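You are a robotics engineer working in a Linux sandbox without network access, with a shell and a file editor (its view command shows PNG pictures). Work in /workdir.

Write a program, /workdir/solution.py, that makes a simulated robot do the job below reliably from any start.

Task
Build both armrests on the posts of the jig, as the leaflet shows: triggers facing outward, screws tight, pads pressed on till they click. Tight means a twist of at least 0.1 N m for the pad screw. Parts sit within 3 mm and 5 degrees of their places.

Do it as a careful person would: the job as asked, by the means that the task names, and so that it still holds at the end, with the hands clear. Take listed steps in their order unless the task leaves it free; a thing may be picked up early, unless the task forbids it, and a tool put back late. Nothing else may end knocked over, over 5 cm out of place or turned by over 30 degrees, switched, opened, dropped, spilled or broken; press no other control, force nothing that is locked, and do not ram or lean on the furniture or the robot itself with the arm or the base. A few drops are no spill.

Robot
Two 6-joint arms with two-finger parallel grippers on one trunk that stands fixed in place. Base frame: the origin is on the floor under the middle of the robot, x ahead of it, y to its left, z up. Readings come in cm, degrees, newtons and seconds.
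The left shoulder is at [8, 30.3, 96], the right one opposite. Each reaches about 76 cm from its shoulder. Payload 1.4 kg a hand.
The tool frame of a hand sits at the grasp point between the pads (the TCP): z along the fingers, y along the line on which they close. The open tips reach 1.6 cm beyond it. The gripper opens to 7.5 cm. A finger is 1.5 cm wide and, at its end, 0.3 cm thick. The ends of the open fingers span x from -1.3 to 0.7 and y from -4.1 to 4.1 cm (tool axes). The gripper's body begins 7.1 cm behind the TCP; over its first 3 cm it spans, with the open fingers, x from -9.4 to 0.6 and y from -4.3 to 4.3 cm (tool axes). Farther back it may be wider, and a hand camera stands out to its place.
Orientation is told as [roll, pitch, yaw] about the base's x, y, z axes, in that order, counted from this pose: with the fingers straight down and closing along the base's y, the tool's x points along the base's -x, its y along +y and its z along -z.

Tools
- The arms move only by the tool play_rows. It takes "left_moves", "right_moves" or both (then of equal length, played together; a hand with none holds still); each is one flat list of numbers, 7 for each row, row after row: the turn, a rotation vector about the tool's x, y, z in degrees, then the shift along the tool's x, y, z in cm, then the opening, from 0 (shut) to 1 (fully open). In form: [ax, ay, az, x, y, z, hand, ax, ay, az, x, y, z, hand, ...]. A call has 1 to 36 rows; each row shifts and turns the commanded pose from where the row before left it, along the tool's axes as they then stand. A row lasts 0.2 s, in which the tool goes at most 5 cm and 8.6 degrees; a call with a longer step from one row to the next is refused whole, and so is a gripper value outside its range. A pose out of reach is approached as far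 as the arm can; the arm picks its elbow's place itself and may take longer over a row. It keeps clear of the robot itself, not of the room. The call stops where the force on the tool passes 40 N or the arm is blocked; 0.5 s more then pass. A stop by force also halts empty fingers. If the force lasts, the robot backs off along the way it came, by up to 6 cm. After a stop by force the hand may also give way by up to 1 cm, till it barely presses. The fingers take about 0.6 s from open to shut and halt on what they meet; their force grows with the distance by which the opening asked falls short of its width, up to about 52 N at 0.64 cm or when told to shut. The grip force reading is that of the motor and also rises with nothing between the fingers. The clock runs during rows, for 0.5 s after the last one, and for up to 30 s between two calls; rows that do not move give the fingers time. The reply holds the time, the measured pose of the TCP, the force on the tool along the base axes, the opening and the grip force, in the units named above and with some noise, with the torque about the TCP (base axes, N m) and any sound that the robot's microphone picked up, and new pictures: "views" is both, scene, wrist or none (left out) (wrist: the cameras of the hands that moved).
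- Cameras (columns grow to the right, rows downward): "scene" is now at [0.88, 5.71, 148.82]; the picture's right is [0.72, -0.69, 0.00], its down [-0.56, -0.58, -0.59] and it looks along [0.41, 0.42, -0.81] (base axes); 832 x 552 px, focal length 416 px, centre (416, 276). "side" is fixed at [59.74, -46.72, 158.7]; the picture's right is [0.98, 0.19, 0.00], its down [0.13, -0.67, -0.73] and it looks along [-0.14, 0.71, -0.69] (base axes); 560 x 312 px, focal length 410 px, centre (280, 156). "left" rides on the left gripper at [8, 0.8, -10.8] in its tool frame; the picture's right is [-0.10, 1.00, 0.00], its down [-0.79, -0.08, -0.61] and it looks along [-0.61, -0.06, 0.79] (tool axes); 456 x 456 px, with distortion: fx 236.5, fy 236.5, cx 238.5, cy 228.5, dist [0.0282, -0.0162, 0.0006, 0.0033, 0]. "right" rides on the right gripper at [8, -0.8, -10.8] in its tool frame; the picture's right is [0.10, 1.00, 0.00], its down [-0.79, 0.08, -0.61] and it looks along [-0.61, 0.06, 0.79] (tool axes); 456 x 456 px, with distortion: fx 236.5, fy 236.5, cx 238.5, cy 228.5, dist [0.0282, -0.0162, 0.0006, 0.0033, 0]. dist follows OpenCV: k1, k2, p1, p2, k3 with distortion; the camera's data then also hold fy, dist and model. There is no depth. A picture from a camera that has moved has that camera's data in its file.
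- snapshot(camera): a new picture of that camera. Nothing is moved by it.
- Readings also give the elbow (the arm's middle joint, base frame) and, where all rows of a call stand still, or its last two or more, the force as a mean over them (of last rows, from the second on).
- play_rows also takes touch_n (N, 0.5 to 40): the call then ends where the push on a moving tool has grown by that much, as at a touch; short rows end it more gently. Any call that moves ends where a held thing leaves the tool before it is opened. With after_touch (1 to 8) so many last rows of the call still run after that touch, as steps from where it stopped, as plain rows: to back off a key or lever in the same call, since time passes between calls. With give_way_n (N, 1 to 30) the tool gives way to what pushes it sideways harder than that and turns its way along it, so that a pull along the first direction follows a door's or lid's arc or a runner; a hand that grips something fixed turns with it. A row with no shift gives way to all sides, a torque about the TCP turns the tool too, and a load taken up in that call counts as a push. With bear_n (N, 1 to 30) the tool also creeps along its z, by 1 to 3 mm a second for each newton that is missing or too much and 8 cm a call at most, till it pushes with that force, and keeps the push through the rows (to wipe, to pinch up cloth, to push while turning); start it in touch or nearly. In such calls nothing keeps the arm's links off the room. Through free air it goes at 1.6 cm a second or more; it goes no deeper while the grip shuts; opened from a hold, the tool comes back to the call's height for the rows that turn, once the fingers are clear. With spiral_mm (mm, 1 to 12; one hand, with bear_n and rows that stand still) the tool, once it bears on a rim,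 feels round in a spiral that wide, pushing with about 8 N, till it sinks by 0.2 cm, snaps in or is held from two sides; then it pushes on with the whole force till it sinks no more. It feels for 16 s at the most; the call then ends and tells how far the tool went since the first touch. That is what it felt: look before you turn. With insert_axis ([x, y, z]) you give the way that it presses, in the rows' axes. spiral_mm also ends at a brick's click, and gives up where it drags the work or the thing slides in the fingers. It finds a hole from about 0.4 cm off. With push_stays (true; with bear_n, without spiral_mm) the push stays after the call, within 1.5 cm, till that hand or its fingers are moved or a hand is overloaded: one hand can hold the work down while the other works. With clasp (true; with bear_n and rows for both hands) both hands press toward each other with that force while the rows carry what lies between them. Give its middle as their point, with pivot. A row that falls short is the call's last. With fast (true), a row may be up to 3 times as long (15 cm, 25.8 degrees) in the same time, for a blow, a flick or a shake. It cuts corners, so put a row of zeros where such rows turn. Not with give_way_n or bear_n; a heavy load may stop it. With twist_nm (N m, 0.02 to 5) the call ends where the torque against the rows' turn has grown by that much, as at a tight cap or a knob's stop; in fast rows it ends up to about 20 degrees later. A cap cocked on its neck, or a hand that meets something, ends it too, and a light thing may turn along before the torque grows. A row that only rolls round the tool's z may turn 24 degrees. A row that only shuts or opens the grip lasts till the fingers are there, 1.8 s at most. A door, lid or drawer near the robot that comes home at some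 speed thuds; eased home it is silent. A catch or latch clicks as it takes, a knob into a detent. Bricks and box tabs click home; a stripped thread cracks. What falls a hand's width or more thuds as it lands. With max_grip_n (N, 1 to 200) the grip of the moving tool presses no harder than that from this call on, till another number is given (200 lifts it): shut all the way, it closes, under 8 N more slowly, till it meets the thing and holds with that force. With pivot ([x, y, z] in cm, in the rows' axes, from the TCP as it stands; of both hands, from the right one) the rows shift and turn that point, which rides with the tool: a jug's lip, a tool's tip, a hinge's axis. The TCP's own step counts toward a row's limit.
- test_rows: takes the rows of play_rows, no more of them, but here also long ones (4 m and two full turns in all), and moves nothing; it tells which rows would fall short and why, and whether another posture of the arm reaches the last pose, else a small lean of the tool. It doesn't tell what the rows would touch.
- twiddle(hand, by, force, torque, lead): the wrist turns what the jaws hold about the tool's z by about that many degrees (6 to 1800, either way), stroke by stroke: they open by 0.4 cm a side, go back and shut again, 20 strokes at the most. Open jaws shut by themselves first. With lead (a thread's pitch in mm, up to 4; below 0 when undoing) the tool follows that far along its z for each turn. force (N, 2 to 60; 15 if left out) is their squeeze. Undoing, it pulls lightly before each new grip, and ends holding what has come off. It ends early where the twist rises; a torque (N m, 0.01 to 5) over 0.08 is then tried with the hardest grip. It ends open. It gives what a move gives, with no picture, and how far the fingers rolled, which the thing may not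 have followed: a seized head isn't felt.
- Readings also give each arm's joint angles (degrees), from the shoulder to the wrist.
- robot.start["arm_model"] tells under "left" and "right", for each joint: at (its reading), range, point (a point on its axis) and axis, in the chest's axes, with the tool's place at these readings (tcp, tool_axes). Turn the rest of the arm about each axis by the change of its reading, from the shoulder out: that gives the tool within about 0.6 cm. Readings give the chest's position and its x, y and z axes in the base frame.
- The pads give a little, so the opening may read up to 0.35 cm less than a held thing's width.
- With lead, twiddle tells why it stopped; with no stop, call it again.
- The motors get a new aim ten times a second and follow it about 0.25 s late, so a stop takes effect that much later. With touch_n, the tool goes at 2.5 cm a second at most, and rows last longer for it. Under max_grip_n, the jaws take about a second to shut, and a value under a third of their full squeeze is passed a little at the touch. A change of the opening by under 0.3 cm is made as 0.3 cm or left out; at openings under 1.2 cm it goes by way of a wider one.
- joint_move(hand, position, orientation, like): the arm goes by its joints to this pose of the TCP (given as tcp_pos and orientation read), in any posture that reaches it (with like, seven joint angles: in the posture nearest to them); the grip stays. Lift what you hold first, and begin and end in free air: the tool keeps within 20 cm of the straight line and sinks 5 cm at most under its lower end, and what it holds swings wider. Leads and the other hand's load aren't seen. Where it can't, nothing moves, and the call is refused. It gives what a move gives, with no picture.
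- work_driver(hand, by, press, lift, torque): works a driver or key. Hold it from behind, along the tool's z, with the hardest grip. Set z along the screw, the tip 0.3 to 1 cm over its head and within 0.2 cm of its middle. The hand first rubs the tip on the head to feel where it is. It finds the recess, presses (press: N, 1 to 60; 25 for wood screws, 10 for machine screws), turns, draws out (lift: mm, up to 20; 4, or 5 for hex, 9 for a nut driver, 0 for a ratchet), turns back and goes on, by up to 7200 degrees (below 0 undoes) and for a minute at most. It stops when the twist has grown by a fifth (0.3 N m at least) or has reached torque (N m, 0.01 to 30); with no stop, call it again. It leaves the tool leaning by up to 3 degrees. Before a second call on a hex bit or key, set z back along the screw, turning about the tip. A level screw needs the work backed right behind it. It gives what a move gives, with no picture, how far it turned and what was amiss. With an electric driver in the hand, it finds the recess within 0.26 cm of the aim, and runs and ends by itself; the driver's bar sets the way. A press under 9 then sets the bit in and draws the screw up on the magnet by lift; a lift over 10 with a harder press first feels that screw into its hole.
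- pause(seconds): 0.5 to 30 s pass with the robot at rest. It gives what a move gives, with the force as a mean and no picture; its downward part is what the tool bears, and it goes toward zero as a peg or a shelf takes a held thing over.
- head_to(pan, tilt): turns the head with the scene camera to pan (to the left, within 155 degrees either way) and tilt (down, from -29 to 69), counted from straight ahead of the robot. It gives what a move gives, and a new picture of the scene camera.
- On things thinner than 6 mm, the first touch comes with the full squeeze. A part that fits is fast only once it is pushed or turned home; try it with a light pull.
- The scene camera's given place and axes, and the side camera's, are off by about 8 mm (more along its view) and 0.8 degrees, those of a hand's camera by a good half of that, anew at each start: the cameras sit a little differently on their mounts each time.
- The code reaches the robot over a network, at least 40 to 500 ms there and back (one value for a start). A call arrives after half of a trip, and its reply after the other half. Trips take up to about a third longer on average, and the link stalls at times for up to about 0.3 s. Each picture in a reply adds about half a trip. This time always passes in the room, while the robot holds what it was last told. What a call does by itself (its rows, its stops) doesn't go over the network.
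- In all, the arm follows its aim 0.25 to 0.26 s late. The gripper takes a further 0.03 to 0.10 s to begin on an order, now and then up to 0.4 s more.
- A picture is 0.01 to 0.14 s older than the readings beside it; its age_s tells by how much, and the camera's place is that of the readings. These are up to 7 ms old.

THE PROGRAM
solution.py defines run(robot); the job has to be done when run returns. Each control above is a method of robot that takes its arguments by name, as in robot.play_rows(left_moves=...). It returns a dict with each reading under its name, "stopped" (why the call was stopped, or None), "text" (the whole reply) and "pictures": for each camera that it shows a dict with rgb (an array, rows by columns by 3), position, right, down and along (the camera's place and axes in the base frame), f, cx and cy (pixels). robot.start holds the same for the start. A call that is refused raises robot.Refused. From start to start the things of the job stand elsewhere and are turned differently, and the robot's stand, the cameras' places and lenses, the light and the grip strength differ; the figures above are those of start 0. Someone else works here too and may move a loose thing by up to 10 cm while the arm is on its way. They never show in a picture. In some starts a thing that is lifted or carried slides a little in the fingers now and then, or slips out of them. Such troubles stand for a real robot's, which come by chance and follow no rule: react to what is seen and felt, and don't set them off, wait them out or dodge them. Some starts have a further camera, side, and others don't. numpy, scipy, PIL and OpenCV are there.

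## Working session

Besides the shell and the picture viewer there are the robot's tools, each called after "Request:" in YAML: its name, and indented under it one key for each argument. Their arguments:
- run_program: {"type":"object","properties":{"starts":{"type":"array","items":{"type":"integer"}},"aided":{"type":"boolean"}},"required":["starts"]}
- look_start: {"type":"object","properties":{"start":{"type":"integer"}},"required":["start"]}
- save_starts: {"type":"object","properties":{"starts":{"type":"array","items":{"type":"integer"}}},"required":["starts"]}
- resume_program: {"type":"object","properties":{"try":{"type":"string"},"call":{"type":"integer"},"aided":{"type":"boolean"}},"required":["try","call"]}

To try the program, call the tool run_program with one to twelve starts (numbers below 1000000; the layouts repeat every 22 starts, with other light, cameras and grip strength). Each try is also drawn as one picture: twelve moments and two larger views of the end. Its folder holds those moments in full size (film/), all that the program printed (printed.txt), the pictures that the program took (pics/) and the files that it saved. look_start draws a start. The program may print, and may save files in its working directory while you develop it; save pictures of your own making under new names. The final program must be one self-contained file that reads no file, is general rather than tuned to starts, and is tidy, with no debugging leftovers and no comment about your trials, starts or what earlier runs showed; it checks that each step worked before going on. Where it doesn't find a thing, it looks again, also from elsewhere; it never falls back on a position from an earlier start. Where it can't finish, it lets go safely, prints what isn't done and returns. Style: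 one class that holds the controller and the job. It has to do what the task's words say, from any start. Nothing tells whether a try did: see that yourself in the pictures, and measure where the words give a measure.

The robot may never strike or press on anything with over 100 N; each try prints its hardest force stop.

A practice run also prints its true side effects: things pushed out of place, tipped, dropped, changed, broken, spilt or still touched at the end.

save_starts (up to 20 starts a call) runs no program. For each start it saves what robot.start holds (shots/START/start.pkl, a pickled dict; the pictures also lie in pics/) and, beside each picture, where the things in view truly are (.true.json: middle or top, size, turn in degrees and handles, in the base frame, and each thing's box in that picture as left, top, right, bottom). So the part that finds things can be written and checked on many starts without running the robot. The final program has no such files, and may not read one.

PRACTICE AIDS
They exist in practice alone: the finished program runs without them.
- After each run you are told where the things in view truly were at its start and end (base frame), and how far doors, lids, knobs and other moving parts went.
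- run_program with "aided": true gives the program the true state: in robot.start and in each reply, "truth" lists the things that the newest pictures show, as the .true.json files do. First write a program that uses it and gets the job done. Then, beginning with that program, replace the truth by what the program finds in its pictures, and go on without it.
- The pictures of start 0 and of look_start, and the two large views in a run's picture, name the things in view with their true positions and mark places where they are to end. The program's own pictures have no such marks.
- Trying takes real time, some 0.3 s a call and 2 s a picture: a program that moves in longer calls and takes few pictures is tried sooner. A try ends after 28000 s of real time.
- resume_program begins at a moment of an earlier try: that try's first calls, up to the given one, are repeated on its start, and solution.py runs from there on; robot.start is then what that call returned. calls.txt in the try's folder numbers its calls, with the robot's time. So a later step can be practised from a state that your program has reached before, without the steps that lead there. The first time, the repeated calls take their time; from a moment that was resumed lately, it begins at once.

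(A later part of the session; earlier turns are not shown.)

```bash
cd /workdir; python3 - <<'E' | cut -c1-330
from vis0 import *
L=loadlog('007_start14')
for i,l in enumerate(L):
    t=[x for x in l[2]['text'].split('\n') if not any(x.startswith(y) for y in('left_','right_','chest','head','time','left joints','right joints'))]
    if t or l[2]['stopped']:
        h='left' if 'left_moves' in l[1] else 'right'
        print(i,t,l[2]['stopped'],l[2][h+'_tcp_pos'],l[2][h+'_joint angles'],l[3][h][0],l[2][h+'_wrist_force'])
h='left'
for i in range(3,38):
    d=L[i][2];p,R=L[i][3][h]
    print(i,np.array(d[h+'_tcp_pos'])-p,Rot.from_matrix(rpy2R(d[h+'_orientation'])@R.T).as_rotvec(degrees=True).round(1),d[h+'_joint angles'],ik(h,p,R))
E
```

```text
38 ['left hand out of reach, approached as far as the arm can: row 5 (row 5: joint 4 at its end (1 is at the shoulder); short by 4.0 cm and 7.0 degrees)'] None [42.16, 19.51, 93.23] [16.2, 43.5, 0.0, 57.4, 87.1, 90.3, 0.8] [36. 24. 97.] [6.2, -2.4, 0.7]
47 ['right hand out of reach, approached as far as the arm can: row 6 (row 6: joint 4 at its end (1 is at the shoulder); short by 3.0 cm and 4.0 degrees)'] None [35.17, -31.25, 98.59] [-4.8, 21.7, 0.0, 79.4, 87.2, 87.5, 5.9] [30. -8. 97.] [-3.9, -0.4, -2.1]
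87 ['stops so far: 1, the hardest at 40 N', 'stopped in row 3 (left hand): the force on the tool passed its limit at 40 N (the readings are from after the stop); the commanded pose is now the measured one'] stopped in row 3 (left hand): the force on the tool passed its limit at 40 N (the readings are from after the stop); the co
88 ['stops so far: 1, the hardest at 40 N'] None [49.71, 6.29, 89.5] [26.1, 21.3, 0.0, 113.9, -4.5, 71.6, -50.4] [43.24 11.82 87.31] [3.7, -1.2, -1.2]
89 ['stops so far: 1, the hardest at 40 N'] None [52.22, 6.39, 91.9] [26.1, 28.8, 0.0, 89.8, 19.5, 86.0, -4.1] [46.66 11.68 88.56] [-6.3, 2.3, -1.9]
90 ['stops so far: 1, the hardest at 40 N'] None [54.0, 5.65, 85.07] [26.1, 41.3, 0.0, 83.1, 18.9, 86.4, -4.0] [46.28 11.84 79.47] [-8.7, 3.2, 6.2]
91 ['stops so far: 1, the hardest at 40 N'] None [52.5, 6.17, 91.17] [26.3, 30.5, 0.0, 88.5, 19.8, 86.3, -3.9] [46.66 11.68 88.56] [6.1, -2.4, 0.0]
92 ['stops so far: 1, the hardest at 40 N'] None [52.59, 7.44, 92.11] [33.8, 33.6, 0.0, 82.2, 30.4, 125.4, 43.3] [47.06 12.83 88.9 ] [-4.4, 3.9, -0.6]
93 ['stops so far: 1, the hardest at 40 N'] None [54.08, 6.78, 82.99] [33.5, 48.4, 0.0, 76.0, 28.3, 125.5, 43.3] [46.74 13.02 79.57] [-4.5, 2.8, -0.4]
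94 ['stops so far: 1, the hardest at 40 N'] None [53.07, 7.17, 91.58] [33.8, 35.5, 0.0, 80.2, 30.9, 125.5, 43.4] [47.06 12.83 88.9 ] [3.1, -0.9, -0.5]
95 ['stops so far: 1, the hardest at 40 N'] None [55.38, 21.57, 98.09] [18.4, 26.0, 0.0, 81.3, 48.7, 102.6, -112.2] [49.94 27.06 95.83] [6.6, -3.2, 1.1]
96 ['stops so far: 1, the hardest at 40 N'] None [58.01, 20.77, 90.16] [18.3, 40.0, 0.0, 75.1, 47.1, 102.3, -112.4] [51.08 26.78 86.59] [-5.0, 1.9, -0.2]
97 ['stops so far: 1, the hardest at 40 N'] None [55.57, 21.62, 98.28] [18.1, 26.0, 0.0, 80.8, 48.8, 102.1, -112.6] [49.94 27.06 95.83] [5.4, -2.7, 1.6]
98 ['stops so far: 1, the hardest at 40 N'] None [56.39, 25.9, 99.14] [0.1, 25.7, 0.0, 77.2, 50.2, 61.9, -102.1] [51.27 31.32 97.47] [0.4, -0.6, -1.1]
99 ['stops so far: 1, the hardest at 40 N'] None [60.14, 25.57, 91.56] [0.4, 40.5, 0.0, 69.1, 48.2, 61.7, -101.9] [52.98 31.48 87.92] [-5.1, 0.2, 0.2]
100 ['stops so far: 1, the hardest at 40 N'] None [57.14, 25.88, 100.05] [-0.1, 26.1, 0.0, 75.4, 49.9, 61.5, -102.0] [51.27 31.32 97.47] [5.4, -0.5, 0.5]
101 ['stops so far: 1, the hardest at 40 N'] None [55.22, 25.61, 98.52] [2.3, 24.8, 0.0, 78.1, 48.4, 67.4, -80.2] [49.61 30.82 96.51] [7.4, 1.4, 1.5]
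102 ['stops so far: 1, the hardest at 40 N'] None [58.57, 25.0, 90.63] [2.9, 39.3, 0.0, 71.4, 45.9, 67.5, -80.0] [51.17 30.9  87.2 ] [-5.5, 1.2, -0.1]
103 ['stops so far: 1, the hardest at 40 N'] None [55.61, 25.44, 98.75] [2.5, 24.7, 0.0, 78.2, 47.2, 67.5, -80.0] [49.61 30.82 96.51] [4.9, -0.3, 1.4]
104 ['stops so far: 1, the hardest at 40 N'] None [54.85, 25.28, 98.1] [-0.6, 20.9, 0.0, 87.8, 37.1, 58.0, -72.5] [49.15 30.59 96.15] [7.3, 0.3, 0.7]
105 ['stops so far: 1, the hardest at 40 N'] None [57.93, 25.0, 90.35] [-0.3, 34.8, 0.0, 82.5, 33.6, 57.8, -71.9] [50.51 30.74 87.16] [-4.5, -0.2, -0.7]
106 ['stops so far: 1, the hardest at 40 N'] None [55.24, 25.2, 98.25] [-0.7, 21.2, 0.0, 87.5, 36.2, 57.7, -72.0] [49.15 30.59 96.15] [5.5, -0.7, 0.9]
107 ['stops so far: 1, the hardest at 40 N'] None [57.83, 25.86, 100.92] [4.8, 27.2, 0.0, 71.2, 44.1, 78.6, -53.7] [52.79 31.23 97.56] [-1.4, 0.6, -1.8]
108 ['stops so far: 1, the hardest at 40 N'] None [61.64, 25.07, 91.83] [5.3, 44.2, 0.0, 61.4, 43.7, 78.6, -53.6] [54.54 31.23 87.69] [-5.4, 1.6, -0.6]
109 ['stops so far: 1, the hardest at 40 N'] None [58.56, 25.68, 100.57] [5.0, 29.4, 0.0, 68.4, 44.9, 78.9, -53.4] [52.79 31.23 97.56] [1.0, -0.1, -0.3]
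110 ['stops so far: 1, the hardest at 40 N'] None [58.29, 25.98, 99.07] [1.5, 22.9, 0.0, 86.0, 23.1, 75.4, -20.7] [52.66 31.65 96.48] [2.4, -1.0, 0.7]
111 ['stops so far: 1, the hardest at 40 N'] None [61.28, 25.45, 90.99] [1.8, 36.5, 0.0, 80.7, 20.1, 75.2, -20.4] [53.96 31.74 87.05] [-4.7, 0.3, -0.1]
112 ['stops so far: 1, the hardest at 40 N'] None [58.71, 25.89, 99.55] [1.5, 22.8, 0.0, 85.6, 22.3, 75.3, -20.4] [52.66 31.65 96.48] [5.3, 0.2, 1.7]
113 ['stops so far: 1, the hardest at 40 N'] None [57.4, 24.51, 100.53] [2.5, 32.4, 0.0, 62.5, 48.8, 77.5, -4.8] [52.33 29.89 97.11] [-7.1, 0.9, -3.8]
114 ['stops so far: 1, the hardest at 40 N'] None [61.45, 23.71, 91.57] [3.1, 50.6, 0.0, 49.8, 49.4, 77.6, -4.3] [54.03 29.97 87.1 ] [-5.9, 1.0, -2.3]
115 ['stops so far: 1, the hardest at 40 N'] None [57.95, 24.31, 99.91] [2.8, 34.3, 0.0, 60.5, 49.3, 77.8, -4.2] [52.33 29.89 97.11] [8.2, -0.4, 2.5]
116 ['stops so far: 1, the hardest at 40 N'] None [58.82, 26.96, 99.23] [0.0, 30.2, 0.0, 70.9, 37.7, 80.9, 5.8] [53.25 32.85 96.65] [1.6, -0.8, 1.2]
117 ['stops so far: 1, the hardest at 40 N'] None [62.33, 26.64, 91.02] [0.5, 44.9, 0.0, 63.4, 35.4, 81.6, 6.3] [54.73 33.   86.76] [-6.3, -0.1, 0.2]
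118 ['stops so far: 1, the hardest at 40 N'] None [59.3, 27.04, 99.64] [0.0, 30.0, 0.0, 70.9, 36.4, 81.5, 6.4] [53.25 32.85 96.65] [6.7, -0.3, 1.4]
119 ['stops so far: 1, the hardest at 40 N'] None [57.24, 48.79, 101.49] [-30.3, 37.6, 0.0, 58.4, 56.5, 41.4, -99.2] [50.24 54.18 99.89] [-3.0, -3.9, -1.0]
120 ['stops so far: 1, the hardest at 40 N'] None [61.51, 49.36, 91.73] [-28.7, 56.8, 0.0, 44.6, 56.7, 41.2, -99.2] [51.96 55.47 89.24] [-3.1, -2.3, 0.3]
121 ['stops so far: 1, the hardest at 40 N'] None [57.64, 48.85, 100.57] [-30.2, 39.6, 0.0, 56.8, 57.3, 41.1, -99.8] [50.24 54.18 99.89] [-1.1, -0.5, -0.8]
122 ['stops so far: 1, the hardest at 40 N'] None [56.14, 44.48, 99.72] [-18.5, 16.4, 0.0, 98.8, 15.8, 68.2, -80.7] [48.99 49.62 98.86] [5.4, 2.7, 0.1]
123 ['stops so far: 1, the hardest at 40 N'] None [59.06, 44.19, 91.61] [-17.1, 29.6, 0.0, 95.2, 11.5, 68.6, -79.9] [50.45 50.3  89.71] [-4.2, -1.3, 0.6]
124 ['stops so far: 1, the hardest at 40 N'] None [56.3, 44.41, 99.85] [-18.2, 16.1, 0.0, 99.7, 14.1, 68.7, -80.0] [48.99 49.62 98.86] [4.7, 1.3, 0.5]
125 ['stops so far: 1, the hardest at 40 N'] None [59.07, 44.31, 102.85] [-24.8, 41.0, 0.0, 48.7, 66.4, 70.8, 113.1] [ 52.58  50.18 100.43] [-5.6, -3.7, -2.5]
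126 ['stops so far: 1, the hardest at 40 N'] None [63.59, 45.09, 93.09] [-23.5, 63.5, 0.0, 27.8, 70.4, 71.2, 114.3] [54.58 51.39 89.69] [-4.6, -1.3, -0.3]
127 ['stops so far: 1, the hardest at 40 N'] None [59.27, 44.74, 102.17] [-25.0, 42.4, 0.0, 47.4, 67.0, 71.4, 113.9] [ 52.58  50.18 100.43] [1.8, 0.2, 0.3]
128 ['stops so far: 1, the hardest at 40 N'] None [32.71, 44.7, 94.43] [-35.3, 9.5, 0.0, 102.4, 60.0, 78.2, 0.2] [25. 48. 99.] [2.6, 1.0, 1.1]
129 ['stops so far: 1, the hardest at 40 N'] None [51.25, -46.57, 107.44] [-3.9, 8.9, 0.0, 107.0, 2.6, 126.8, -79.1] [ 52.58 -11.88 103.46] [2.5, -0.4, 0.3]
130 ['stops so far: 1, the hardest at 40 N'] None [54.37, -46.33, 99.42] [-3.1, 21.9, 0.0, 107.7, -7.4, 128.3, -79.9] [ 53.84 -10.88  93.9 ] [-1.8, 1.1, 0.0]
131 ['stops so far: 1, the hardest at 40 N'] None [51.33, -46.36, 107.81] [-3.5, 8.7, 0.0, 107.3, 1.4, 127.4, -79.9] [ 52.58 -11.88 103.46] [2.9, 0.5, -0.4]
132 ['stops so far: 1, the hardest at 40 N'] None [47.26, -55.76, 113.6] [-38.6, 7.3, 0.0, 82.9, 27.6, 66.5, -14.2] [ 54.94 -21.11 110.75] [0.0, 1.5, -2.8]
133 ['stops so far: 1, the hardest at 40 N'] None [52.1, -57.0, 105.85] [-35.8, 19.5, 0.0, 81.5, 22.1, 68.8, -13.8] [ 59.02 -20.49 101.12] [-3.7, 1.8, -0.9]
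134 ['stops so far: 1, the hardest at 40 N'] None [47.37, -55.97, 114.68] [-38.9, 7.2, 0.0, 81.8, 27.1, 66.2, -13.8] [ 54.94 -21.11 110.75] [2.9, -1.3, 1.2]
135 ['stops so far: 1, the hardest at 40 N'] None [45.66, -55.44, 109.84] [-44.0, 2.5, 0.0, 101.6, 9.1, 58.1, 6.7] [ 52.82 -21.98 106.72] [4.3, -3.0, 3.0]
136 ['stops so far: 1, the hardest at 40 N'] None [49.21, -56.35, 101.65] [-41.3, 14.5, 0.0, 101.9, 3.0, 60.3, 6.8] [ 55.76 -21.79  97.81] [-3.7, 2.3, -1.0]
137 ['stops so far: 1, the hardest at 40 N'] None [45.91, -55.63, 110.11] [-43.9, 2.6, 0.0, 101.6, 7.8, 58.4, 7.0] [ 52.82 -21.98 106.72] [3.2, -3.3, 2.0]
138 ['stops so far: 1, the hardest at 40 N'] None [51.3, -46.77, 111.94] [-14.0, 8.5, 0.0, 82.0, 37.4, 121.5, 65.4] [ 53.53 -11.53 107.22] [-1.7, -0.8, -1.3]
139 ['stops so far: 1, the hardest at 40 N'] None [56.36, -46.73, 102.69] [-11.9, 22.3, 0.0, 81.5, 30.6, 124.0, 66.1] [56.55 -9.77 96.98] [-1.2, -0.2, 0.1]
140 ['stops so far: 1, the hardest at 40 N'] None [51.84, -46.75, 111.99] [-13.6, 9.6, 0.0, 80.7, 37.5, 122.3, 66.0] [ 53.53 -11.53 107.22] [2.4, -0.5, 1.0]
141 ['stops so far: 1, the hardest at 40 N'] None [48.89, -49.41, 112.15] [-35.0, -2.6, 0.0, 108.7, 5.0, 73.8, 73.1] [ 52.7  -15.12 108.43] [4.4, -2.7, 1.4]
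142 ['stops so far: 1, the hardest at 40 N'] None [52.8, -50.21, 104.4] [-32.5, 9.5, 0.0, 109.4, -2.7, 75.9, 73.2] [ 55.59 -14.46  99.48] [-1.8, 0.6, 0.2]
143 ['stops so far: 1, the hardest at 40 N'] None [49.1, -49.44, 112.59] [-34.8, -2.7, 0.0, 109.1, 3.1, 74.1, 73.3] [ 52.7  -15.12 108.43] [2.0, -1.5, 0.8]
3 [-0.33 -0.03  0.35] [-0.2  0.2 -0.4] [25.7, 55.9, 0.0, 38.9, 70.3, 89.8, 0.3] [25.56 56.85 37.99 70.16 90.15  0.54]
4 [-0.09  0.    0.37] [-0.4 -0.1 -0.3] [25.7, 56.5, 0.0, 38.1, 70.4, 90.0, 0.5] [25.81 57.1  37.74 70.41 90.4   0.79]
5 [0.03 0.03 0.52] [-0.8 -0.3 -0.3] [25.8, 56.4, 0.0, 38.0, 70.4, 90.0, 0.7] [26.06 57.35 37.49 70.66 90.65  1.04]
6 [0.06 0.08 0.39] [-0.6 -0.2 -0.1] [26.0, 57.1, 0.0, 37.3, 70.9, 90.4, 1.0] [26.31 57.6  37.24 70.91 90.9   1.29]
7 [0.11 0.07 0.5 ] [-0.9 -0.3 -0.1] [26.2, 57.0, 0.0, 37.4, 70.8, 90.4, 1.3] [26.56 57.85 36.99 71.16 91.15  1.54]
8 [0.06 0.1  0.49] [-0.5 -0.3 -0.4] [26.6, 57.3, 0.0, 37.2, 71.2, 90.9, 1.2] [26.81 58.1  36.74 71.41 91.4   1.79]
9 [0.1  0.08 0.35] [-0.5 -0.2 -0.2] [26.8, 58.1, 0.0, 36.1, 72.0, 91.2, 1.7] [27.06 58.35 36.49 71.66 91.65  2.04]
10 [0.19 0.12 0.49] [-0.7 -0.3 -0.3] [26.9, 58.1, 0.0, 36.1, 71.9, 91.2, 1.8] [27.31 58.6  36.24 71.91 91.9   2.29]
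11 [0.11 0.13 0.55] [-0.8 -0.3 -0.1] [27.2, 58.1, 0.0, 36.1, 72.1, 91.6, 2.3] [27.56 58.85 35.99 72.16 92.15  2.54]
12 [ 0.1  -0.04  0.44] [-0.6 -0.4 -0. ] [27.2, 58.1, 0.0, 36.2, 71.9, 91.6, 2.2] [27.31 58.6  36.24 71.91 91.9   2.29]
13 [-0.03 -0.1   0.32] [-0.2 -0.2  0. ] [27.1, 58.1, 0.0, 36.2, 72.0, 91.6, 2.2] [27.06 58.35 36.49 71.66 91.65  2.04]
14 [-0.01 -0.14  0.18] [-0.1 -0.2  0.3] [27.0, 58.1, 0.0, 36.3, 71.7, 91.5, 2.2] [26.81 58.1  36.74 71.41 91.4   1.79]
15 [-0.11 -0.24  0.08] [ 0.2 -0.1  0.3] [26.9, 58.1, 0.0, 36.2, 71.7, 91.5, 2.1] [26.56 57.85 36.99 71.16 91.15  1.54]
16 [-0.09 -0.14 -0.26] [0.3 0.3 0.1] [26.5, 58.1, 0.0, 36.9, 71.2, 91.1, 1.5] [26.31 57.6  37.24 70.91 90.9   1.29]
17 [-0.08 -0.15 -0.32] [0.5 0.2 0.2] [26.4, 58.0, 0.0, 36.9, 71.0, 91.1, 1.4] [26.06 57.35 37.49 70.66 90.65  1.04]
18 [-0.1  -0.14 -0.51] [0.5 0.4 0.2] [26.1, 57.6, 0.0, 37.9, 70.3, 90.8, 1.1] [25.81 57.1  37.74 70.41 90.4   0.79]
19 [-0.23 -0.1  -0.62] [0.8 0.6 0.3] [25.9, 57.5, 0.0, 38.1, 70.3, 90.7, 1.1] [25.56 56.85 37.99 70.16 90.15  0.54]
20 [-0.23 -0.02 -0.75] [0.8 0.9 0.1] [25.5, 57.5, 0.0, 38.1, 70.3, 90.3, 0.5] [25.31 56.6  38.24 69.91 89.9   0.29]
21 [-0.2  -0.07 -0.71] [0.9 0.7 0.3] [25.4, 57.2, 0.0, 38.4, 69.9, 90.3, 0.5] [25.06 56.35 38.49 69.66 89.65  0.04]
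22 [-0.15 -0.11 -0.66] [0.7 0.5 0.1] [25.1, 56.8, 0.0, 38.9, 69.3, 89.9, 0.1] [24.81 56.1  38.74 69.41 89.4  -0.21]
23 [-0.19  0.02 -0.79] [0.7 0.9 0.4] [24.7, 56.8, 0.0, 38.9, 69.3, 89.6, 0.0] [24.56 55.85 38.99 69.16 89.15 -0.46]
24 [-0.16 -0.14 -0.83] [0.8 0.8 0.3] [24.7, 56.7, 0.0, 38.9, 69.1, 89.4, -0.3] [24.31 55.6  39.24 68.91 88.9  -0.71]
25 [-0.14  0.   -0.86] [1.  0.9 0.3] [24.3, 56.7, 0.0, 38.9, 69.2, 89.4, -0.5] [24.06 55.35 39.49 68.66 88.65 -0.96]
26 [-0.1  -0.05 -0.67] [0.5 0.6 0.2] [24.0, 55.9, 0.0, 39.8, 68.4, 88.8, -0.9] [23.81 55.1  39.74 68.41 88.4  -1.21]
27 [-0.18 -0.04 -0.82] [0.8 0.9 0.2] [23.8, 55.9, 0.0, 39.7, 68.5, 88.7, -1.1] [23.56 54.85 39.99 68.16 88.15 -1.46]
28 [-0.04  0.06 -0.68] [0.6 0.6 0.2] [23.9, 55.8, 0.0, 39.8, 68.3, 88.7, -1.1] [23.81 55.1  39.74 68.41 88.4  -1.21]
29 [ 0.03  0.08 -0.58] [0.3 0.3 0. ] [24.0, 55.8, 0.0, 39.8, 68.3, 88.8, -1.0] [24.06 55.35 39.49 68.66 88.65 -0.96]
30 [0.06 0.15 0.1 ] [ 0.1  0.1 -0.2] [24.1, 55.9, 0.0, 38.4, 69.6, 88.8, -1.0] [24.31 55.6  39.24 68.91 88.9  -0.71]
31 [0.12 0.17 0.16] [-0.2 -0.  -0.2] [24.3, 55.9, 0.0, 38.6, 69.4, 88.8, -0.9] [24.56 55.85 38.99 69.16 89.15 -0.46]
32 [0.11 0.14 0.12] [-0.2 -0.2 -0. ] [24.6, 55.9, 0.0, 38.9, 69.3, 89.2, -0.4] [24.81 56.1  38.74 69.41 89.4  -0.21]
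33 [0.1  0.12 0.02] [-0.3 -0.2 -0.2] [24.8, 55.9, 0.0, 39.3, 69.0, 89.4, -0.3] [25.06 56.35 38.49 69.66 89.65  0.04]
34 [0.06 0.14 0.26] [-0.5 -0.1 -0. ] [25.0, 56.2, 0.0, 38.4, 69.9, 89.5, 0.1] [25.31 56.6  38.24 69.91 89.9   0.29]
35 [0.08 0.1  0.43] [-0.8 -0.3 -0.3] [25.2, 56.2, 0.0, 38.3, 69.9, 89.5, 0.1] [25.56 56.85 37.99 70.16 90.15  0.54]
36 [0.06 0.04 0.45] [-0.5 -0.2 -0.1] [25.6, 56.8, 0.0, 37.3, 70.7, 89.9, 0.6] [25.81 57.1  37.74 70.41 90.4   0.79]
37 [0.04 0.04 0.24] [-0.6 -0.2 -0.1] [25.9, 56.8, 0.0, 37.9, 70.4, 90.1, 0.8] [26.06 57.35 37.49 70.66 90.65  1.04]
```

```bash
cd /workdir; python3 - <<'E'
s=open('dev.py').read()
s=s.replace("        p,R=s.cmd[h]; q0=ik(h,p,R)\n","        p,R=s.cmd[h]; q0=ik(h,p,R); assert inlim(q1,2),q1\n")
s=s.replace("        if 'left_tcp_pos' in d: s.last=d\n","        if 'left_tcp_pos' in d: s.last=d\n        assert 'out of reach' not in d['text'],d['text']\n")
s=s.replace("    def show(s,h,tag=''):\n","    verbose=False\n    def show(s,h,tag=''):\n        if not s.verbose: return\n")
open('dev.py','w').write(s)
E
cat > e3.py <<'E'
def run(robot):
    D=Dev(robot); rng=np.random.default_rng(1)
    try:
        D.jm('right',[25,-48,99],toolR(-40,0))
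        D.jm('left',[25,48,99],toolR(40,0))
        for h in('left','right'):
            D.goq(h,ik(h,[30,20*SIDE[h],84],toolR(-20*SIDE[h],-15)))
            for op in(1,.8,.6,.4,.2,.1,0):
                D.goq(h,ik(h,*D.cmd[h]),op=op,hold=5,views='wrist')
            D.goq(h,ik(h,[25,48*SIDE[h],99],toolR(40*SIDE[h],0)))
        for h,tg,dist,zm,n in(('left',[42.3,20,75],(13,17),78,6),('left',[31.6,13.2,75],(12,15),77.5,4),('left',[43.6,14,74.5],(12,15),77.5,4),('left',[54.2,31.7,79],(16,20),85,10),('left',[57.7,21.4,74.5],(18,22),85,4),('left',[55.8,49.9,75],(22,28),85,4),('right',[70,-14,87],(24,32),88,6)):
            qs=[sample_view(h,tg,rng,dist,zm,el=(30,90) if h=='left' else (5,50)) for i in range(n)]
            qs=sorted([q for q in qs if q is not None],key=lambda q:q[5])
            if h=='right': D.goq('left',ik('left',[25,48,99],toolR(40,0)))
            for q in qs:
                up=lambda q:np.minimum(q+[0,-12,-2,8,0,0],LIM[:,1]-4)
                if not inlim(up(q)):continue
                D.goq(h,up(q),hold=0)
                D.goq(h,q,hold=2,views='wrist')
                D.goq(h,up(q),hold=0)
        D.goq('right',ik('right',[25,-48,99],toolR(-40,0)))
        # one hand looks at the other
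        D.goq('right',ik('right',[38,-4,94],toolR(30,10,60)),op=.3)
        for t in (20,35):
            D.goq('left',ik('left',[36,14,88],rz(-75)@ry(-t)@R0),views='both',hold=2)
    finally: D.save()
E
cat kin.py dev.py e3.py > solution.py
```

```text
(no output)
```

Request:
run_program:
  starts: [14]
  aided: true

```text
start 14: the program ran to its end; ended at 237 s after 127 calls; force stops 0; side effects: none; picture: runs/008_start14/film.png
truly, at the start (base frame, cm): arm column middle [54.2, 31.7, 78.2], turned -125.0 degrees; height trigger middle [42.3, 20.0, 74.8], turned -30.0 degrees; trigger spring middle [31.6, 13.2, 74.9], turned 105.0 degrees; pad plate middle [57.7, 21.4, 74.5], turned -102.0 degrees; arm column middle [57.4, -16.2, 78.2], turned 69.0 degrees; height trigger middle [43.8, -16.8, 74.8], turned 89.0 degrees; trigger spring middle [41.7, -26.1, 74.9], turned -49.0 degrees; pad plate middle [54.7, -25.4, 74.5], turned -86.0 degrees; pad screw middle [66.5, 13.4, 74.4], turned -91.0 degrees; pad screw middle [43.6, 14.0, 74.4], turned 78.0 degrees; arm pad middle [55.8, 49.9, 75.4], turned -115.0 degrees; pad screw middle [38.6, -12.0, 74.4], turned -152.0 degrees; arm pad middle [40.0, -36.8, 75.4], turned 82.0 degrees; short gas lift middle [36.6, 76.5, 84.1], turned -90.0 degrees; edge strip middle [54.1, -44.0, 74.4], turned -90.0 degrees; back slat middle [55.6, -49.0, 75.4], turned 0.0 degrees
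truly, at the end (base frame, cm): arm column middle [54.2, 31.7, 78.2], turned -125.0 degrees; height trigger middle [42.3, 20.0, 74.8], turned -30.0 degrees; trigger spring middle [31.6, 13.2, 74.9], turned 105.0 degrees; pad plate middle [57.7, 21.4, 74.5], turned -102.0 degrees; arm column middle [57.4, -16.2, 78.2], turned 69.0 degrees; height trigger middle [43.8, -16.8, 74.8], turned 89.0 degrees; trigger spring middle [41.7, -26.1, 74.9], turned -49.0 degrees; pad plate middle [54.7, -25.4, 74.5], turned -86.0 degrees; pad screw middle [43.6, 14.0, 74.4], turned 78.0 degrees; arm pad middle [55.8, 49.9, 75.4], turned -115.0 degrees; pad screw middle [53.2, -26.9, 75.1], turned 69.0 degrees; pad screw middle [38.6, -12.0, 74.4], turned -152.0 degrees; arm pad middle [40.0, -36.8, 75.4], turned 82.0 degrees; electric cross screwdriver middle [70.0, -13.8, 89.9], turned -90.0 degrees; way bar (green end pushed in: it drives in; red: o middle [69.5, -13.8, 84.8], slid to 0.5 (shut -0.5, open 0.5); electric cross screwdriver shaft middle [70.1, -13.8, 79.5], turned to 0.0 degrees (shut 0.0, open 360.0)
truly, parts that move: way bar (green end pushed in: it drives in; red: o slides from -5 (shut) to 5 (open) mm: 5 at the start, 5 to 5 on the way, 5 at the end; electric cross screwdriver shaft turns from 0 (shut) to 360 (open) degrees: 0 at the start, 0 to 0 on the way, 0 at the end
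```

```bash
cd /workdir; R=$(ls -d runs/*start14|tail -1); echo $R; python3 - <<'E'
from vis0 import *
import glob
L=loadlog(sorted(glob.glob('runs/*start14'))[-1][5:])
P=pics(L,'left')[8:]
print(len(P))
ims=[]
for k,(i,p) in enumerate(P[:24]):
    c=Cam(p);tg=[42.3,20,75] if k<6 else [31.6,13.2,75] if k<10 else [43.6,14,74.5] if k<14 else [54.2,31.7,79]
    R=rpy2R(L[i][2]['left_orientation']);c.p=c.p+R@[-.47,.77,.1]+[0,-.4,0]
    ims.append(crop(c.rgb,c.proj(tg),*((50,3,.8) if k<6 else (30,5,.8) if k<14 else (100,1.5,.5))))
tile(ims,6,labels=[i for i,p in P])
E
```

```text
runs/008_start14
30
```

View /workdir/v/a.png

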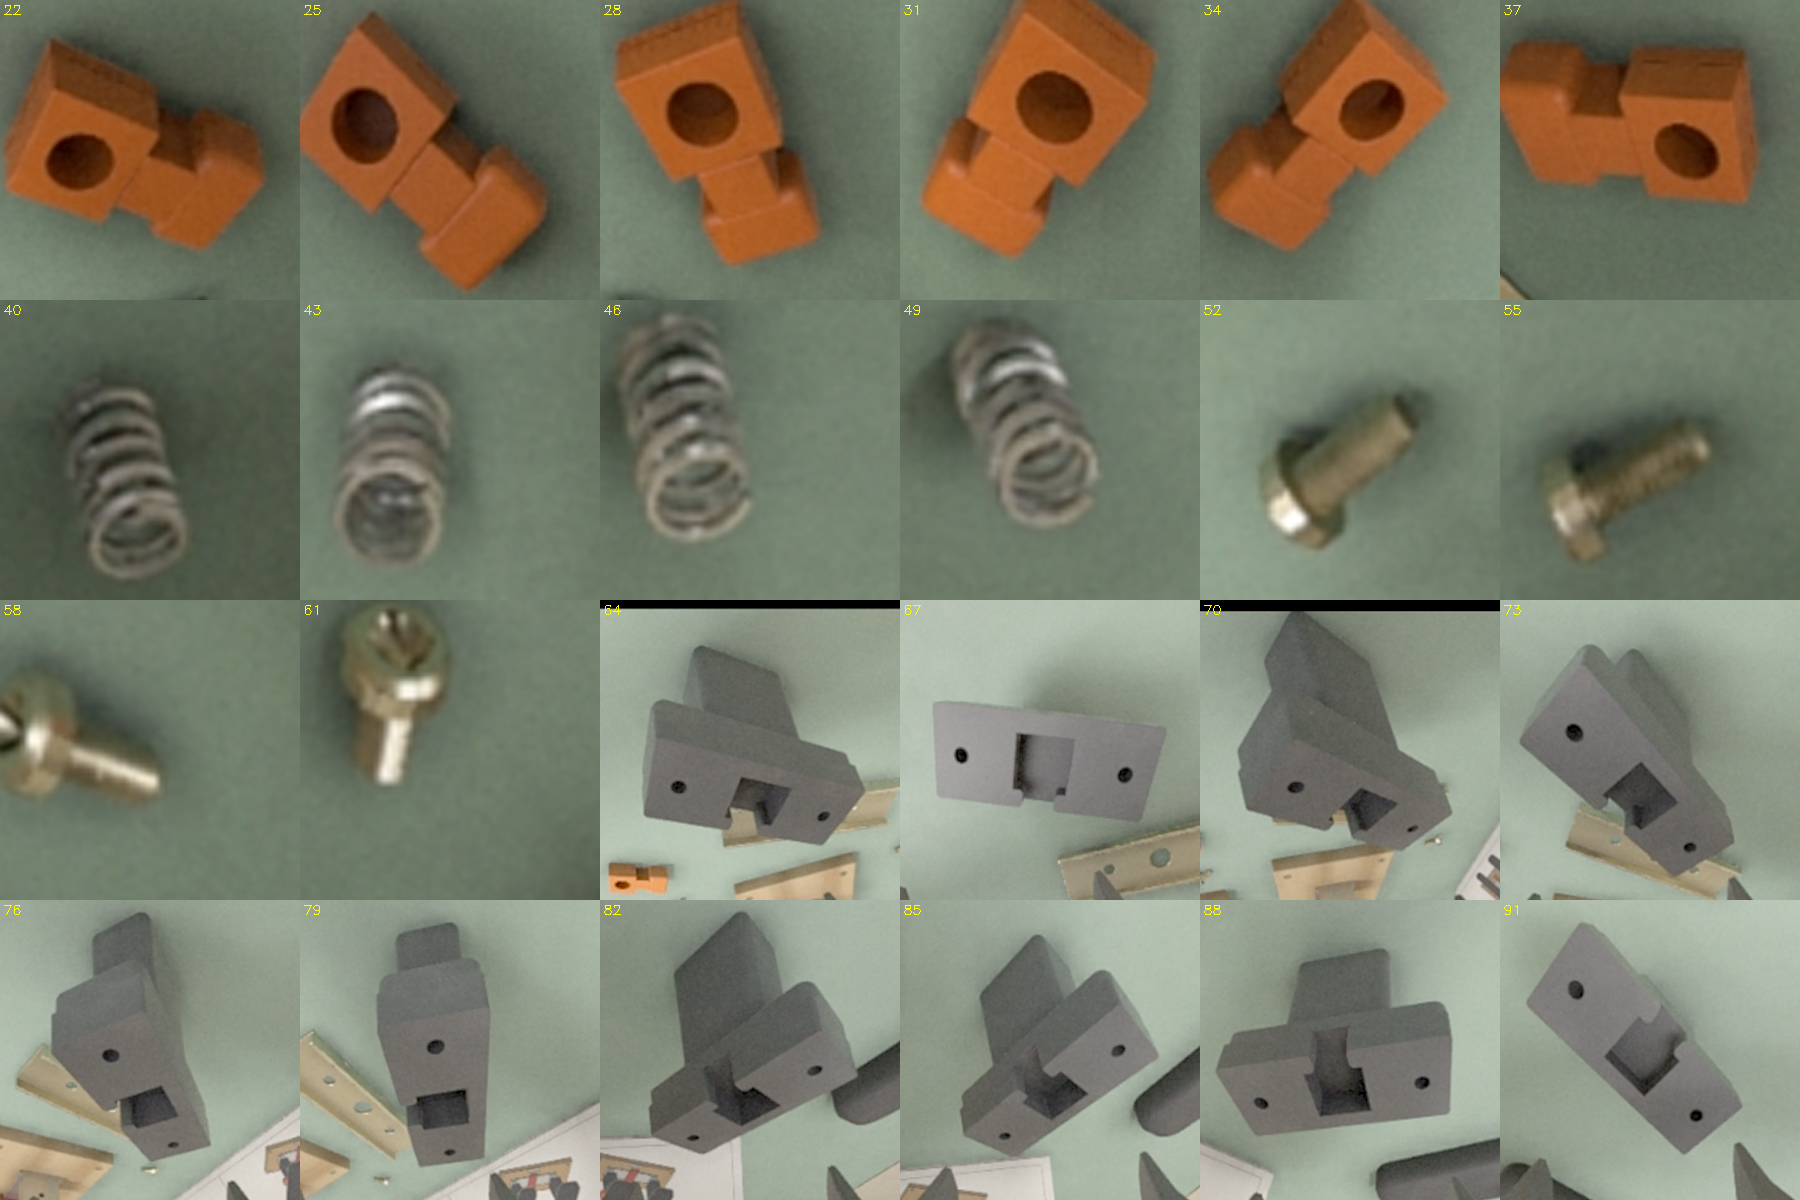

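```bash
cd /workdir; python3 - <<'E'
from vis0 import *
L=loadlog('008_start14')
P=pics(L,'left')[8+24:]; Q=pics(L,'right')[8:]
print([i for i,p in P],[i for i,p in Q])
ims=[crop(p['rgb'],(228,140),140,1.6,.7) for i,p in P[:4]]+[crop(p['rgb'],(228,140),140,1.6,.7) for i,p in Q[:6]]+[crop(p['rgb'],(228,200),200,1.12,.6) for i,p in P[-2:]]
tile(ims,4)
E
```

```text
[94, 97, 100, 103, 126, 127] [107, 110, 113, 116, 119, 122]
```

View /workdir/v/a.png

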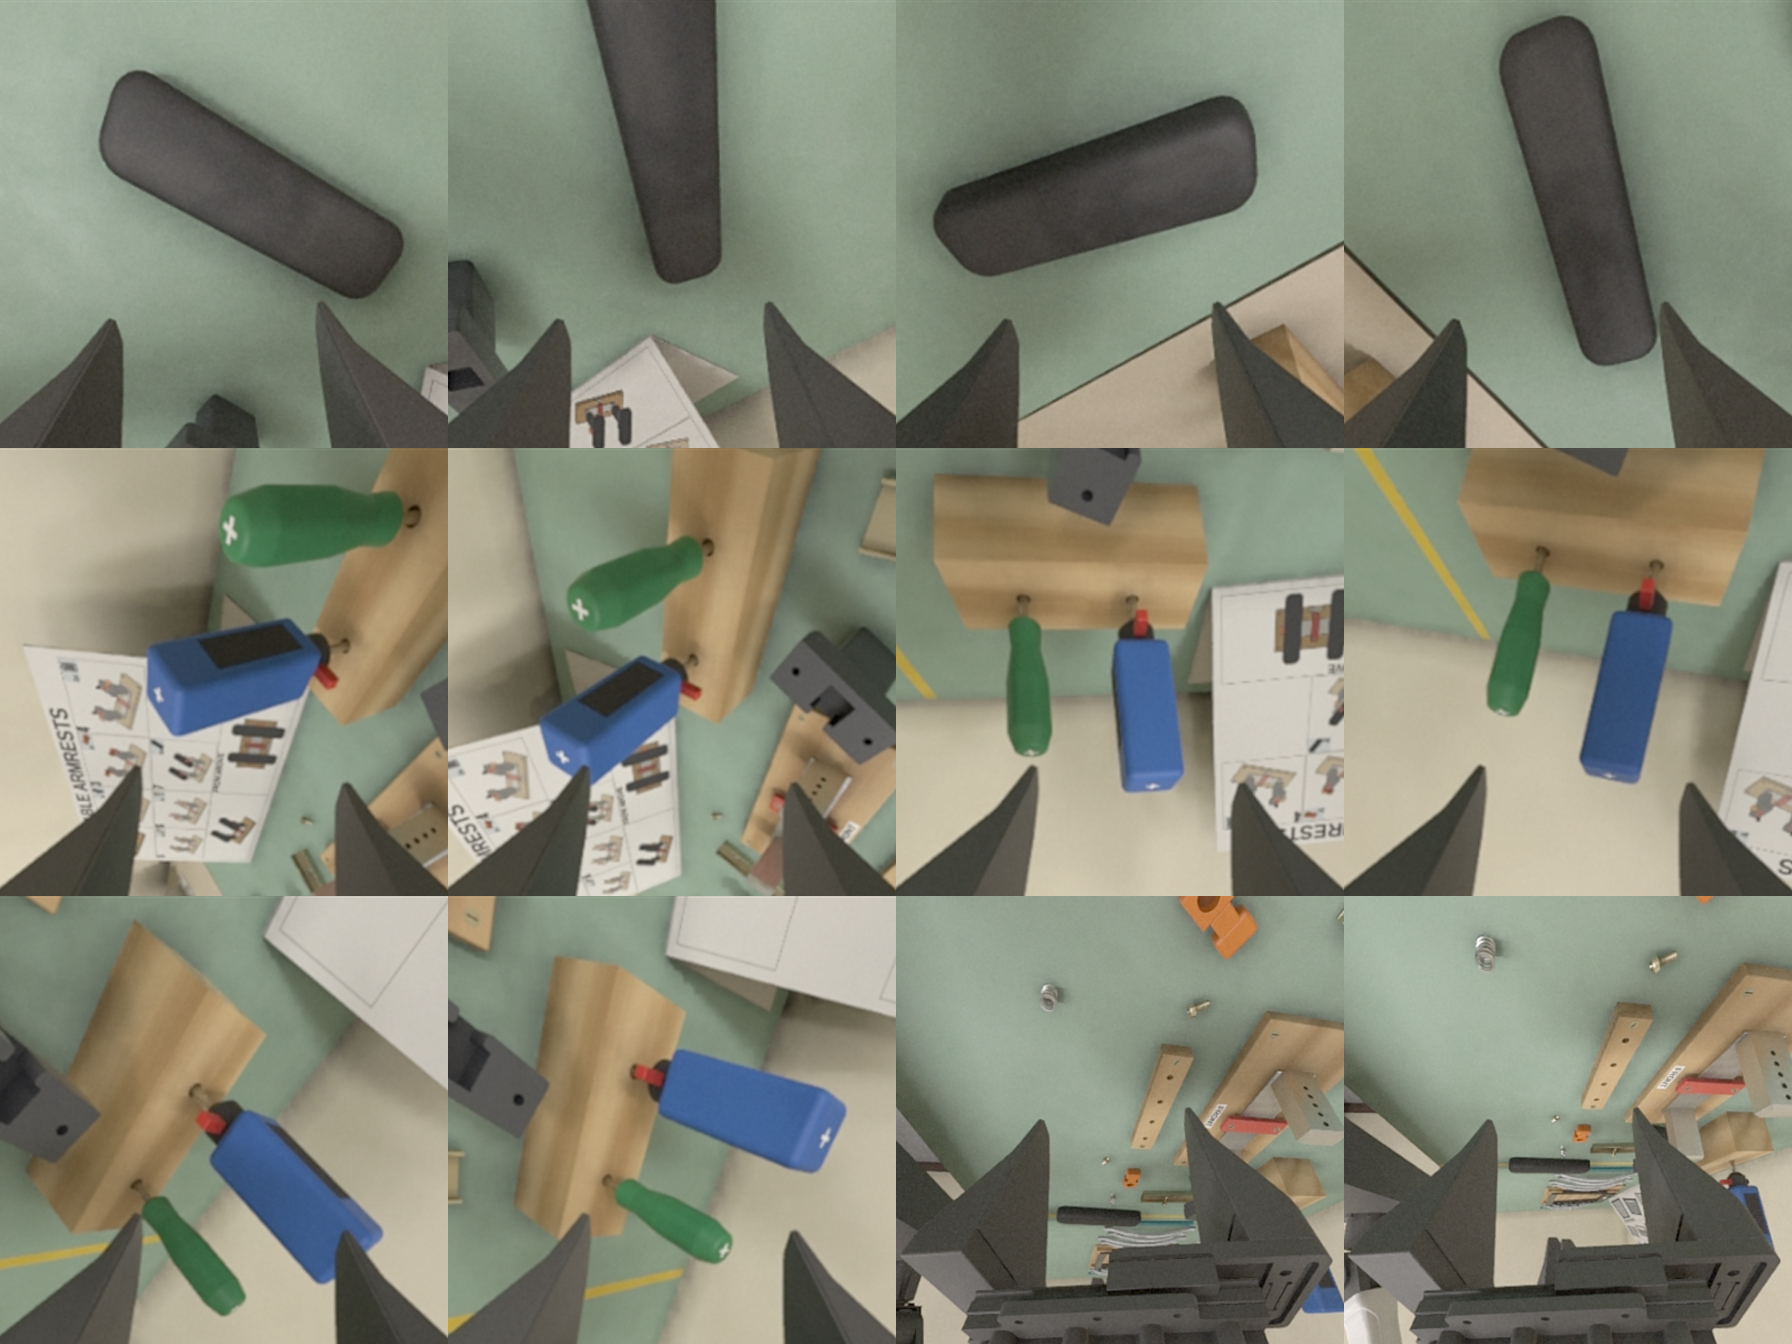

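```bash
cd /workdir; cat > ba2.py <<'E'
from trk0 import *
CAL={'left':(np.array([-.47,.77,.07]),np.array([-.29,.44,.17]),np.array([.62,0,.54,-.8,.3,-.47])),'right':(np.array([0,-.07,.46]),np.array([.15,.5,.33]),np.array([-1.23,.39,.35,1.19,-.54,-.97]))}
def calcam(L,i,h):
    d=L[i][2];c=Cam(d['pictures'][h]);p=np.array(d[h+'_tcp_pos']);R=rpy2R(d[h+'_orientation']);q=ik(h,p,R)
    mp=R.T@(c.p-p);mR=R.T@c.R;a,b,o=CAL[h];p,R=fk(h,q+o)
    c.p=p+R@(mp+a);c.R=R@mR@Rot.from_rotvec(b,degrees=True).as_matrix();return c
def into(c,pos,yaw):
    c=copy.copy(c);c.p=rz(-yaw)@(c.p-pos);c.R=rz(-yaw)@c.R;return c
def gmask(h):
    P=pics(loadlog('006_start14'),h)[1:]
    return cv2.dilate((np.percentile([p['rgb'].max(2) for i,p in P],85,axis=0)<80).astype(np.uint8),np.ones((9,9)))>0
def bundle(build,g,fixed,cams,mask,rads=(5,4,3,3,2,2),first=(14,10,7,5,3),pr=3e4):
    g=dict(g);keys=[k for k in g if k not in fixed];M=build(g);O=np.zeros(3)
    V=[dict(c=c,c0=c,F=feat(c.rgb)) for c in cams]
    Pw=np.diag([.3]*3+[pr]*3)
    def step(rad,free):
        M=build(g);ms=[measure(v['c'],v['F'],mask,M,rad) for v in V]
        for it in range(3):
            M=build(g);Ms=[build({**g,k:g[k]+1e-4}) for k in keys]
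            H=np.eye(len(keys))*(20 if free else 1e9);b=np.zeros(len(keys));st=[]
            for v,(i,m,n,w) in zip(V,ms):
                f=lambda cc,MM:((cc.proj(MM.P[i])-m)*n).sum(1)
                r=f(v['c'],M);v['e']=np.median(abs(r));Jc=np.stack([(f(moved(v['c'],e*1e-4,O),M)-r)/1e-4 for e in np.eye(6)],1);Jg=np.stack([(f(v['c'],m_)-r)/1e-4 for m_ in Ms],1)
                x=np.r_[0,0,0,Rot.from_matrix(v['c'].R@v['c0'].R.T).as_rotvec()]
                ww=(w/(1+(r/(rad*.25))**2))[:,None];A=np.linalg.inv(Jc.T@(Jc*ww)+Pw);B=Jc.T@(Jg*ww);a=Jc.T@(ww[:,0]*r)+Pw@x
                H+=Jg.T@(Jg*ww)-B.T@A@B;b+=Jg.T@(ww[:,0]*r)-B.T@A@a;st.append((A,B,a))
            dg=-np.linalg.solve(H,b)
            for k,d in zip(keys,dg):g[k]+=d
            for v,(A,B,a) in zip(V,st):v['c']=moved(v['c'],-A@(a+B@dg),O)
    for rad in first:step(rad,False)
    for rad in rads:step(rad,True)
    print({k:round(float(x),2) for k,x in g.items()},np.array([v['e'] for v in V]))
    print('cam shift',np.array([v['c'].p-v['c0'].p for v in V]).mean(0),np.array([v['c'].p-v['c0'].p for v in V]).std(0))
    return g,V
def view(c,M,ctr,half,sc,gam):
    uv=c.proj(ctr);im=crop(c.rgb,uv,half,sc,gam);ok=visible(M.P,c.p,M.B)
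    for u in (c.proj(M.P[ok])-uv+half)*sc: cv2.circle(im,tuple(int(x) for x in np.round(u*16)),12,(255,255,0),-1,cv2.LINE_AA,4)
    return im
def column(g):
    M=Model();G=type('G',(),g)
    M.B+=[[[-G.sx,-G.sy,0],[G.sx,G.sy,G.h0]],[[-G.lx,-G.hy,G.h0],[G.lx,G.hy,G.fz]],[[-G.hx,-G.hy,G.fz],[G.hx,-G.py,G.H]],[[-G.hx,G.py,G.fz],[G.hx,G.hy,G.H]],[[-G.hx,-G.py,G.fz],[G.p0,G.py,G.H]],[[G.p1,-G.py,G.fz],[G.hx,-G.ny,G.H]],[[G.p1,G.ny,G.fz],[G.hx,G.py,G.H]]]
    M.rect(-G.sx,G.sx,-G.sy,G.sy,0,5,9,1);M.rect(-G.lx,G.lx,-G.hy,G.hy,G.h0,7,18,2)
    M.seg([-G.hx,-G.hy,G.H],[-G.hx,G.hy,G.H],24,3)
    M.seg([G.p0,-G.py,G.H],[G.p0,G.py,G.H],8,4);M.seg([G.p0,-G.py,G.fz],[G.p0,G.py,G.fz],8,4)
    for s in(1,-1):
        M.seg([-G.hx,s*G.hy,G.H],[G.hx,s*G.hy,G.H],9,3);M.seg([G.hx,s*G.ny,G.H],[G.hx,s*G.hy,G.H],10,3)
        M.seg([G.p0,s*G.py,G.H],[G.p1,s*G.py,G.H],8,4);M.seg([G.p0,s*G.py,G.fz],[G.p1,s*G.py,G.fz],8,4);M.seg([G.p1,s*G.ny,G.H],[G.hx,s*G.ny,G.H],2,4);M.seg([G.p1,s*G.ny,G.H],[G.p1,s*G.py,G.H],1,4)
        M.circ([G.cx,s*G.cy,G.H],G.cr,10,5)
        for t in(1,-1):
            M.seg([t*(G.sx-.1),s*(G.sy-.1),0],[t*(G.sx-.1),s*(G.sy-.1),G.h0],10,6)
    return M.done()
def trigger(g):
    M=Model();G=type('G',(),g)
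    M.box(G.x0,G.x1,-G.w,G.w,0,G.H,8,8,4,1)
    M.B.append([[G.x1,-G.nw,0],[G.x2,G.nw,G.nh]]);M.B.append([[G.x2,-G.bw,0],[G.x3,G.bw,G.bh]])
    for s in(1,-1):
        for z in(0,G.nh):M.seg([G.x1,s*G.nw,z],[G.x2,s*G.nw,z],4,2)
        for z in(.08,G.bh-.08):M.seg([G.x2+.2,s*(G.bw-.08),z],[G.x3-.2,s*(G.bw-.08),z],4,3)
    for z in(.08,G.bh-.08):M.seg([G.x3-.08,-G.bw+.2,z],[G.x3-.08,G.bw-.2,z],7,3)
    M.circ([G.cx,0,G.H],G.cr,16,4)
    return M.done()
if __name__=='__main__':
    L=loadlog('008_start14');mk=gmask('left')
    g,V=bundle(column,dict(sx=1.5,sy=2.4,h0=5.8,lx=1.9,hx=1.75,hy=4.8,fz=6.8,H=8.4,py=1.25,p0=-1.25,p1=1.25,ny=.85,cx=0,cy=3.4,cr=.3),['H'],[into(calcam(L,i,'left'),[54.2,31.7,74],-125) for i in range(64,92,3)],mk)
    ims=[view(v['c'],column(g),[0,0,6],90,2.5,.5) for v in V[::2]][:4]
    g,V=bundle(trigger,dict(x0=-2.45,x1=-.05,w=1.2,H=1.55,nw=.7,nh=1.3,x2=1.1,x3=2.45,bw=1.15,bh=1.4,cx=-1.25,cr=.68),['x0'],[into(calcam(L,i,'left'),[42.3,20,74],-30) for i in range(22,38,3)],mk)
    ims+=[view(v['c'],trigger(g),[0,0,1],56,4,.8) for v in V][:4]
    tile(ims,4)
E
python3 ba2.py
```

```text
{'sx': 1.61, 'sy': 2.55, 'h0': 5.97, 'lx': 1.93, 'hx': 1.94, 'hy': 4.9, 'fz': 6.81, 'H': 8.4, 'py': 1.24, 'p0': -1.13, 'p1': 1.15, 'ny': 0.75, 'cx': 0.0, 'cy': 3.68, 'cr': 0.29} [0.16 0.26 0.21 0.17 0.19 0.17 0.18 0.15 0.13 0.14]
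cam shift [-0.18 -0.48  0.62] [0.23 0.17 0.08]
{'x0': -2.45, 'x1': -0.07, 'w': 1.29, 'H': 1.34, 'nw': 0.78, 'nh': 1.33, 'x2': 1.14, 'x3': 2.45, 'bw': 1.15, 'bh': 1.4, 'cx': -1.27, 'cr': 0.69} [0.22 0.28 0.22 0.26 0.15 0.22]
cam shift [-0.39  0.27  1.02] [0.28 0.67 0.08]
```

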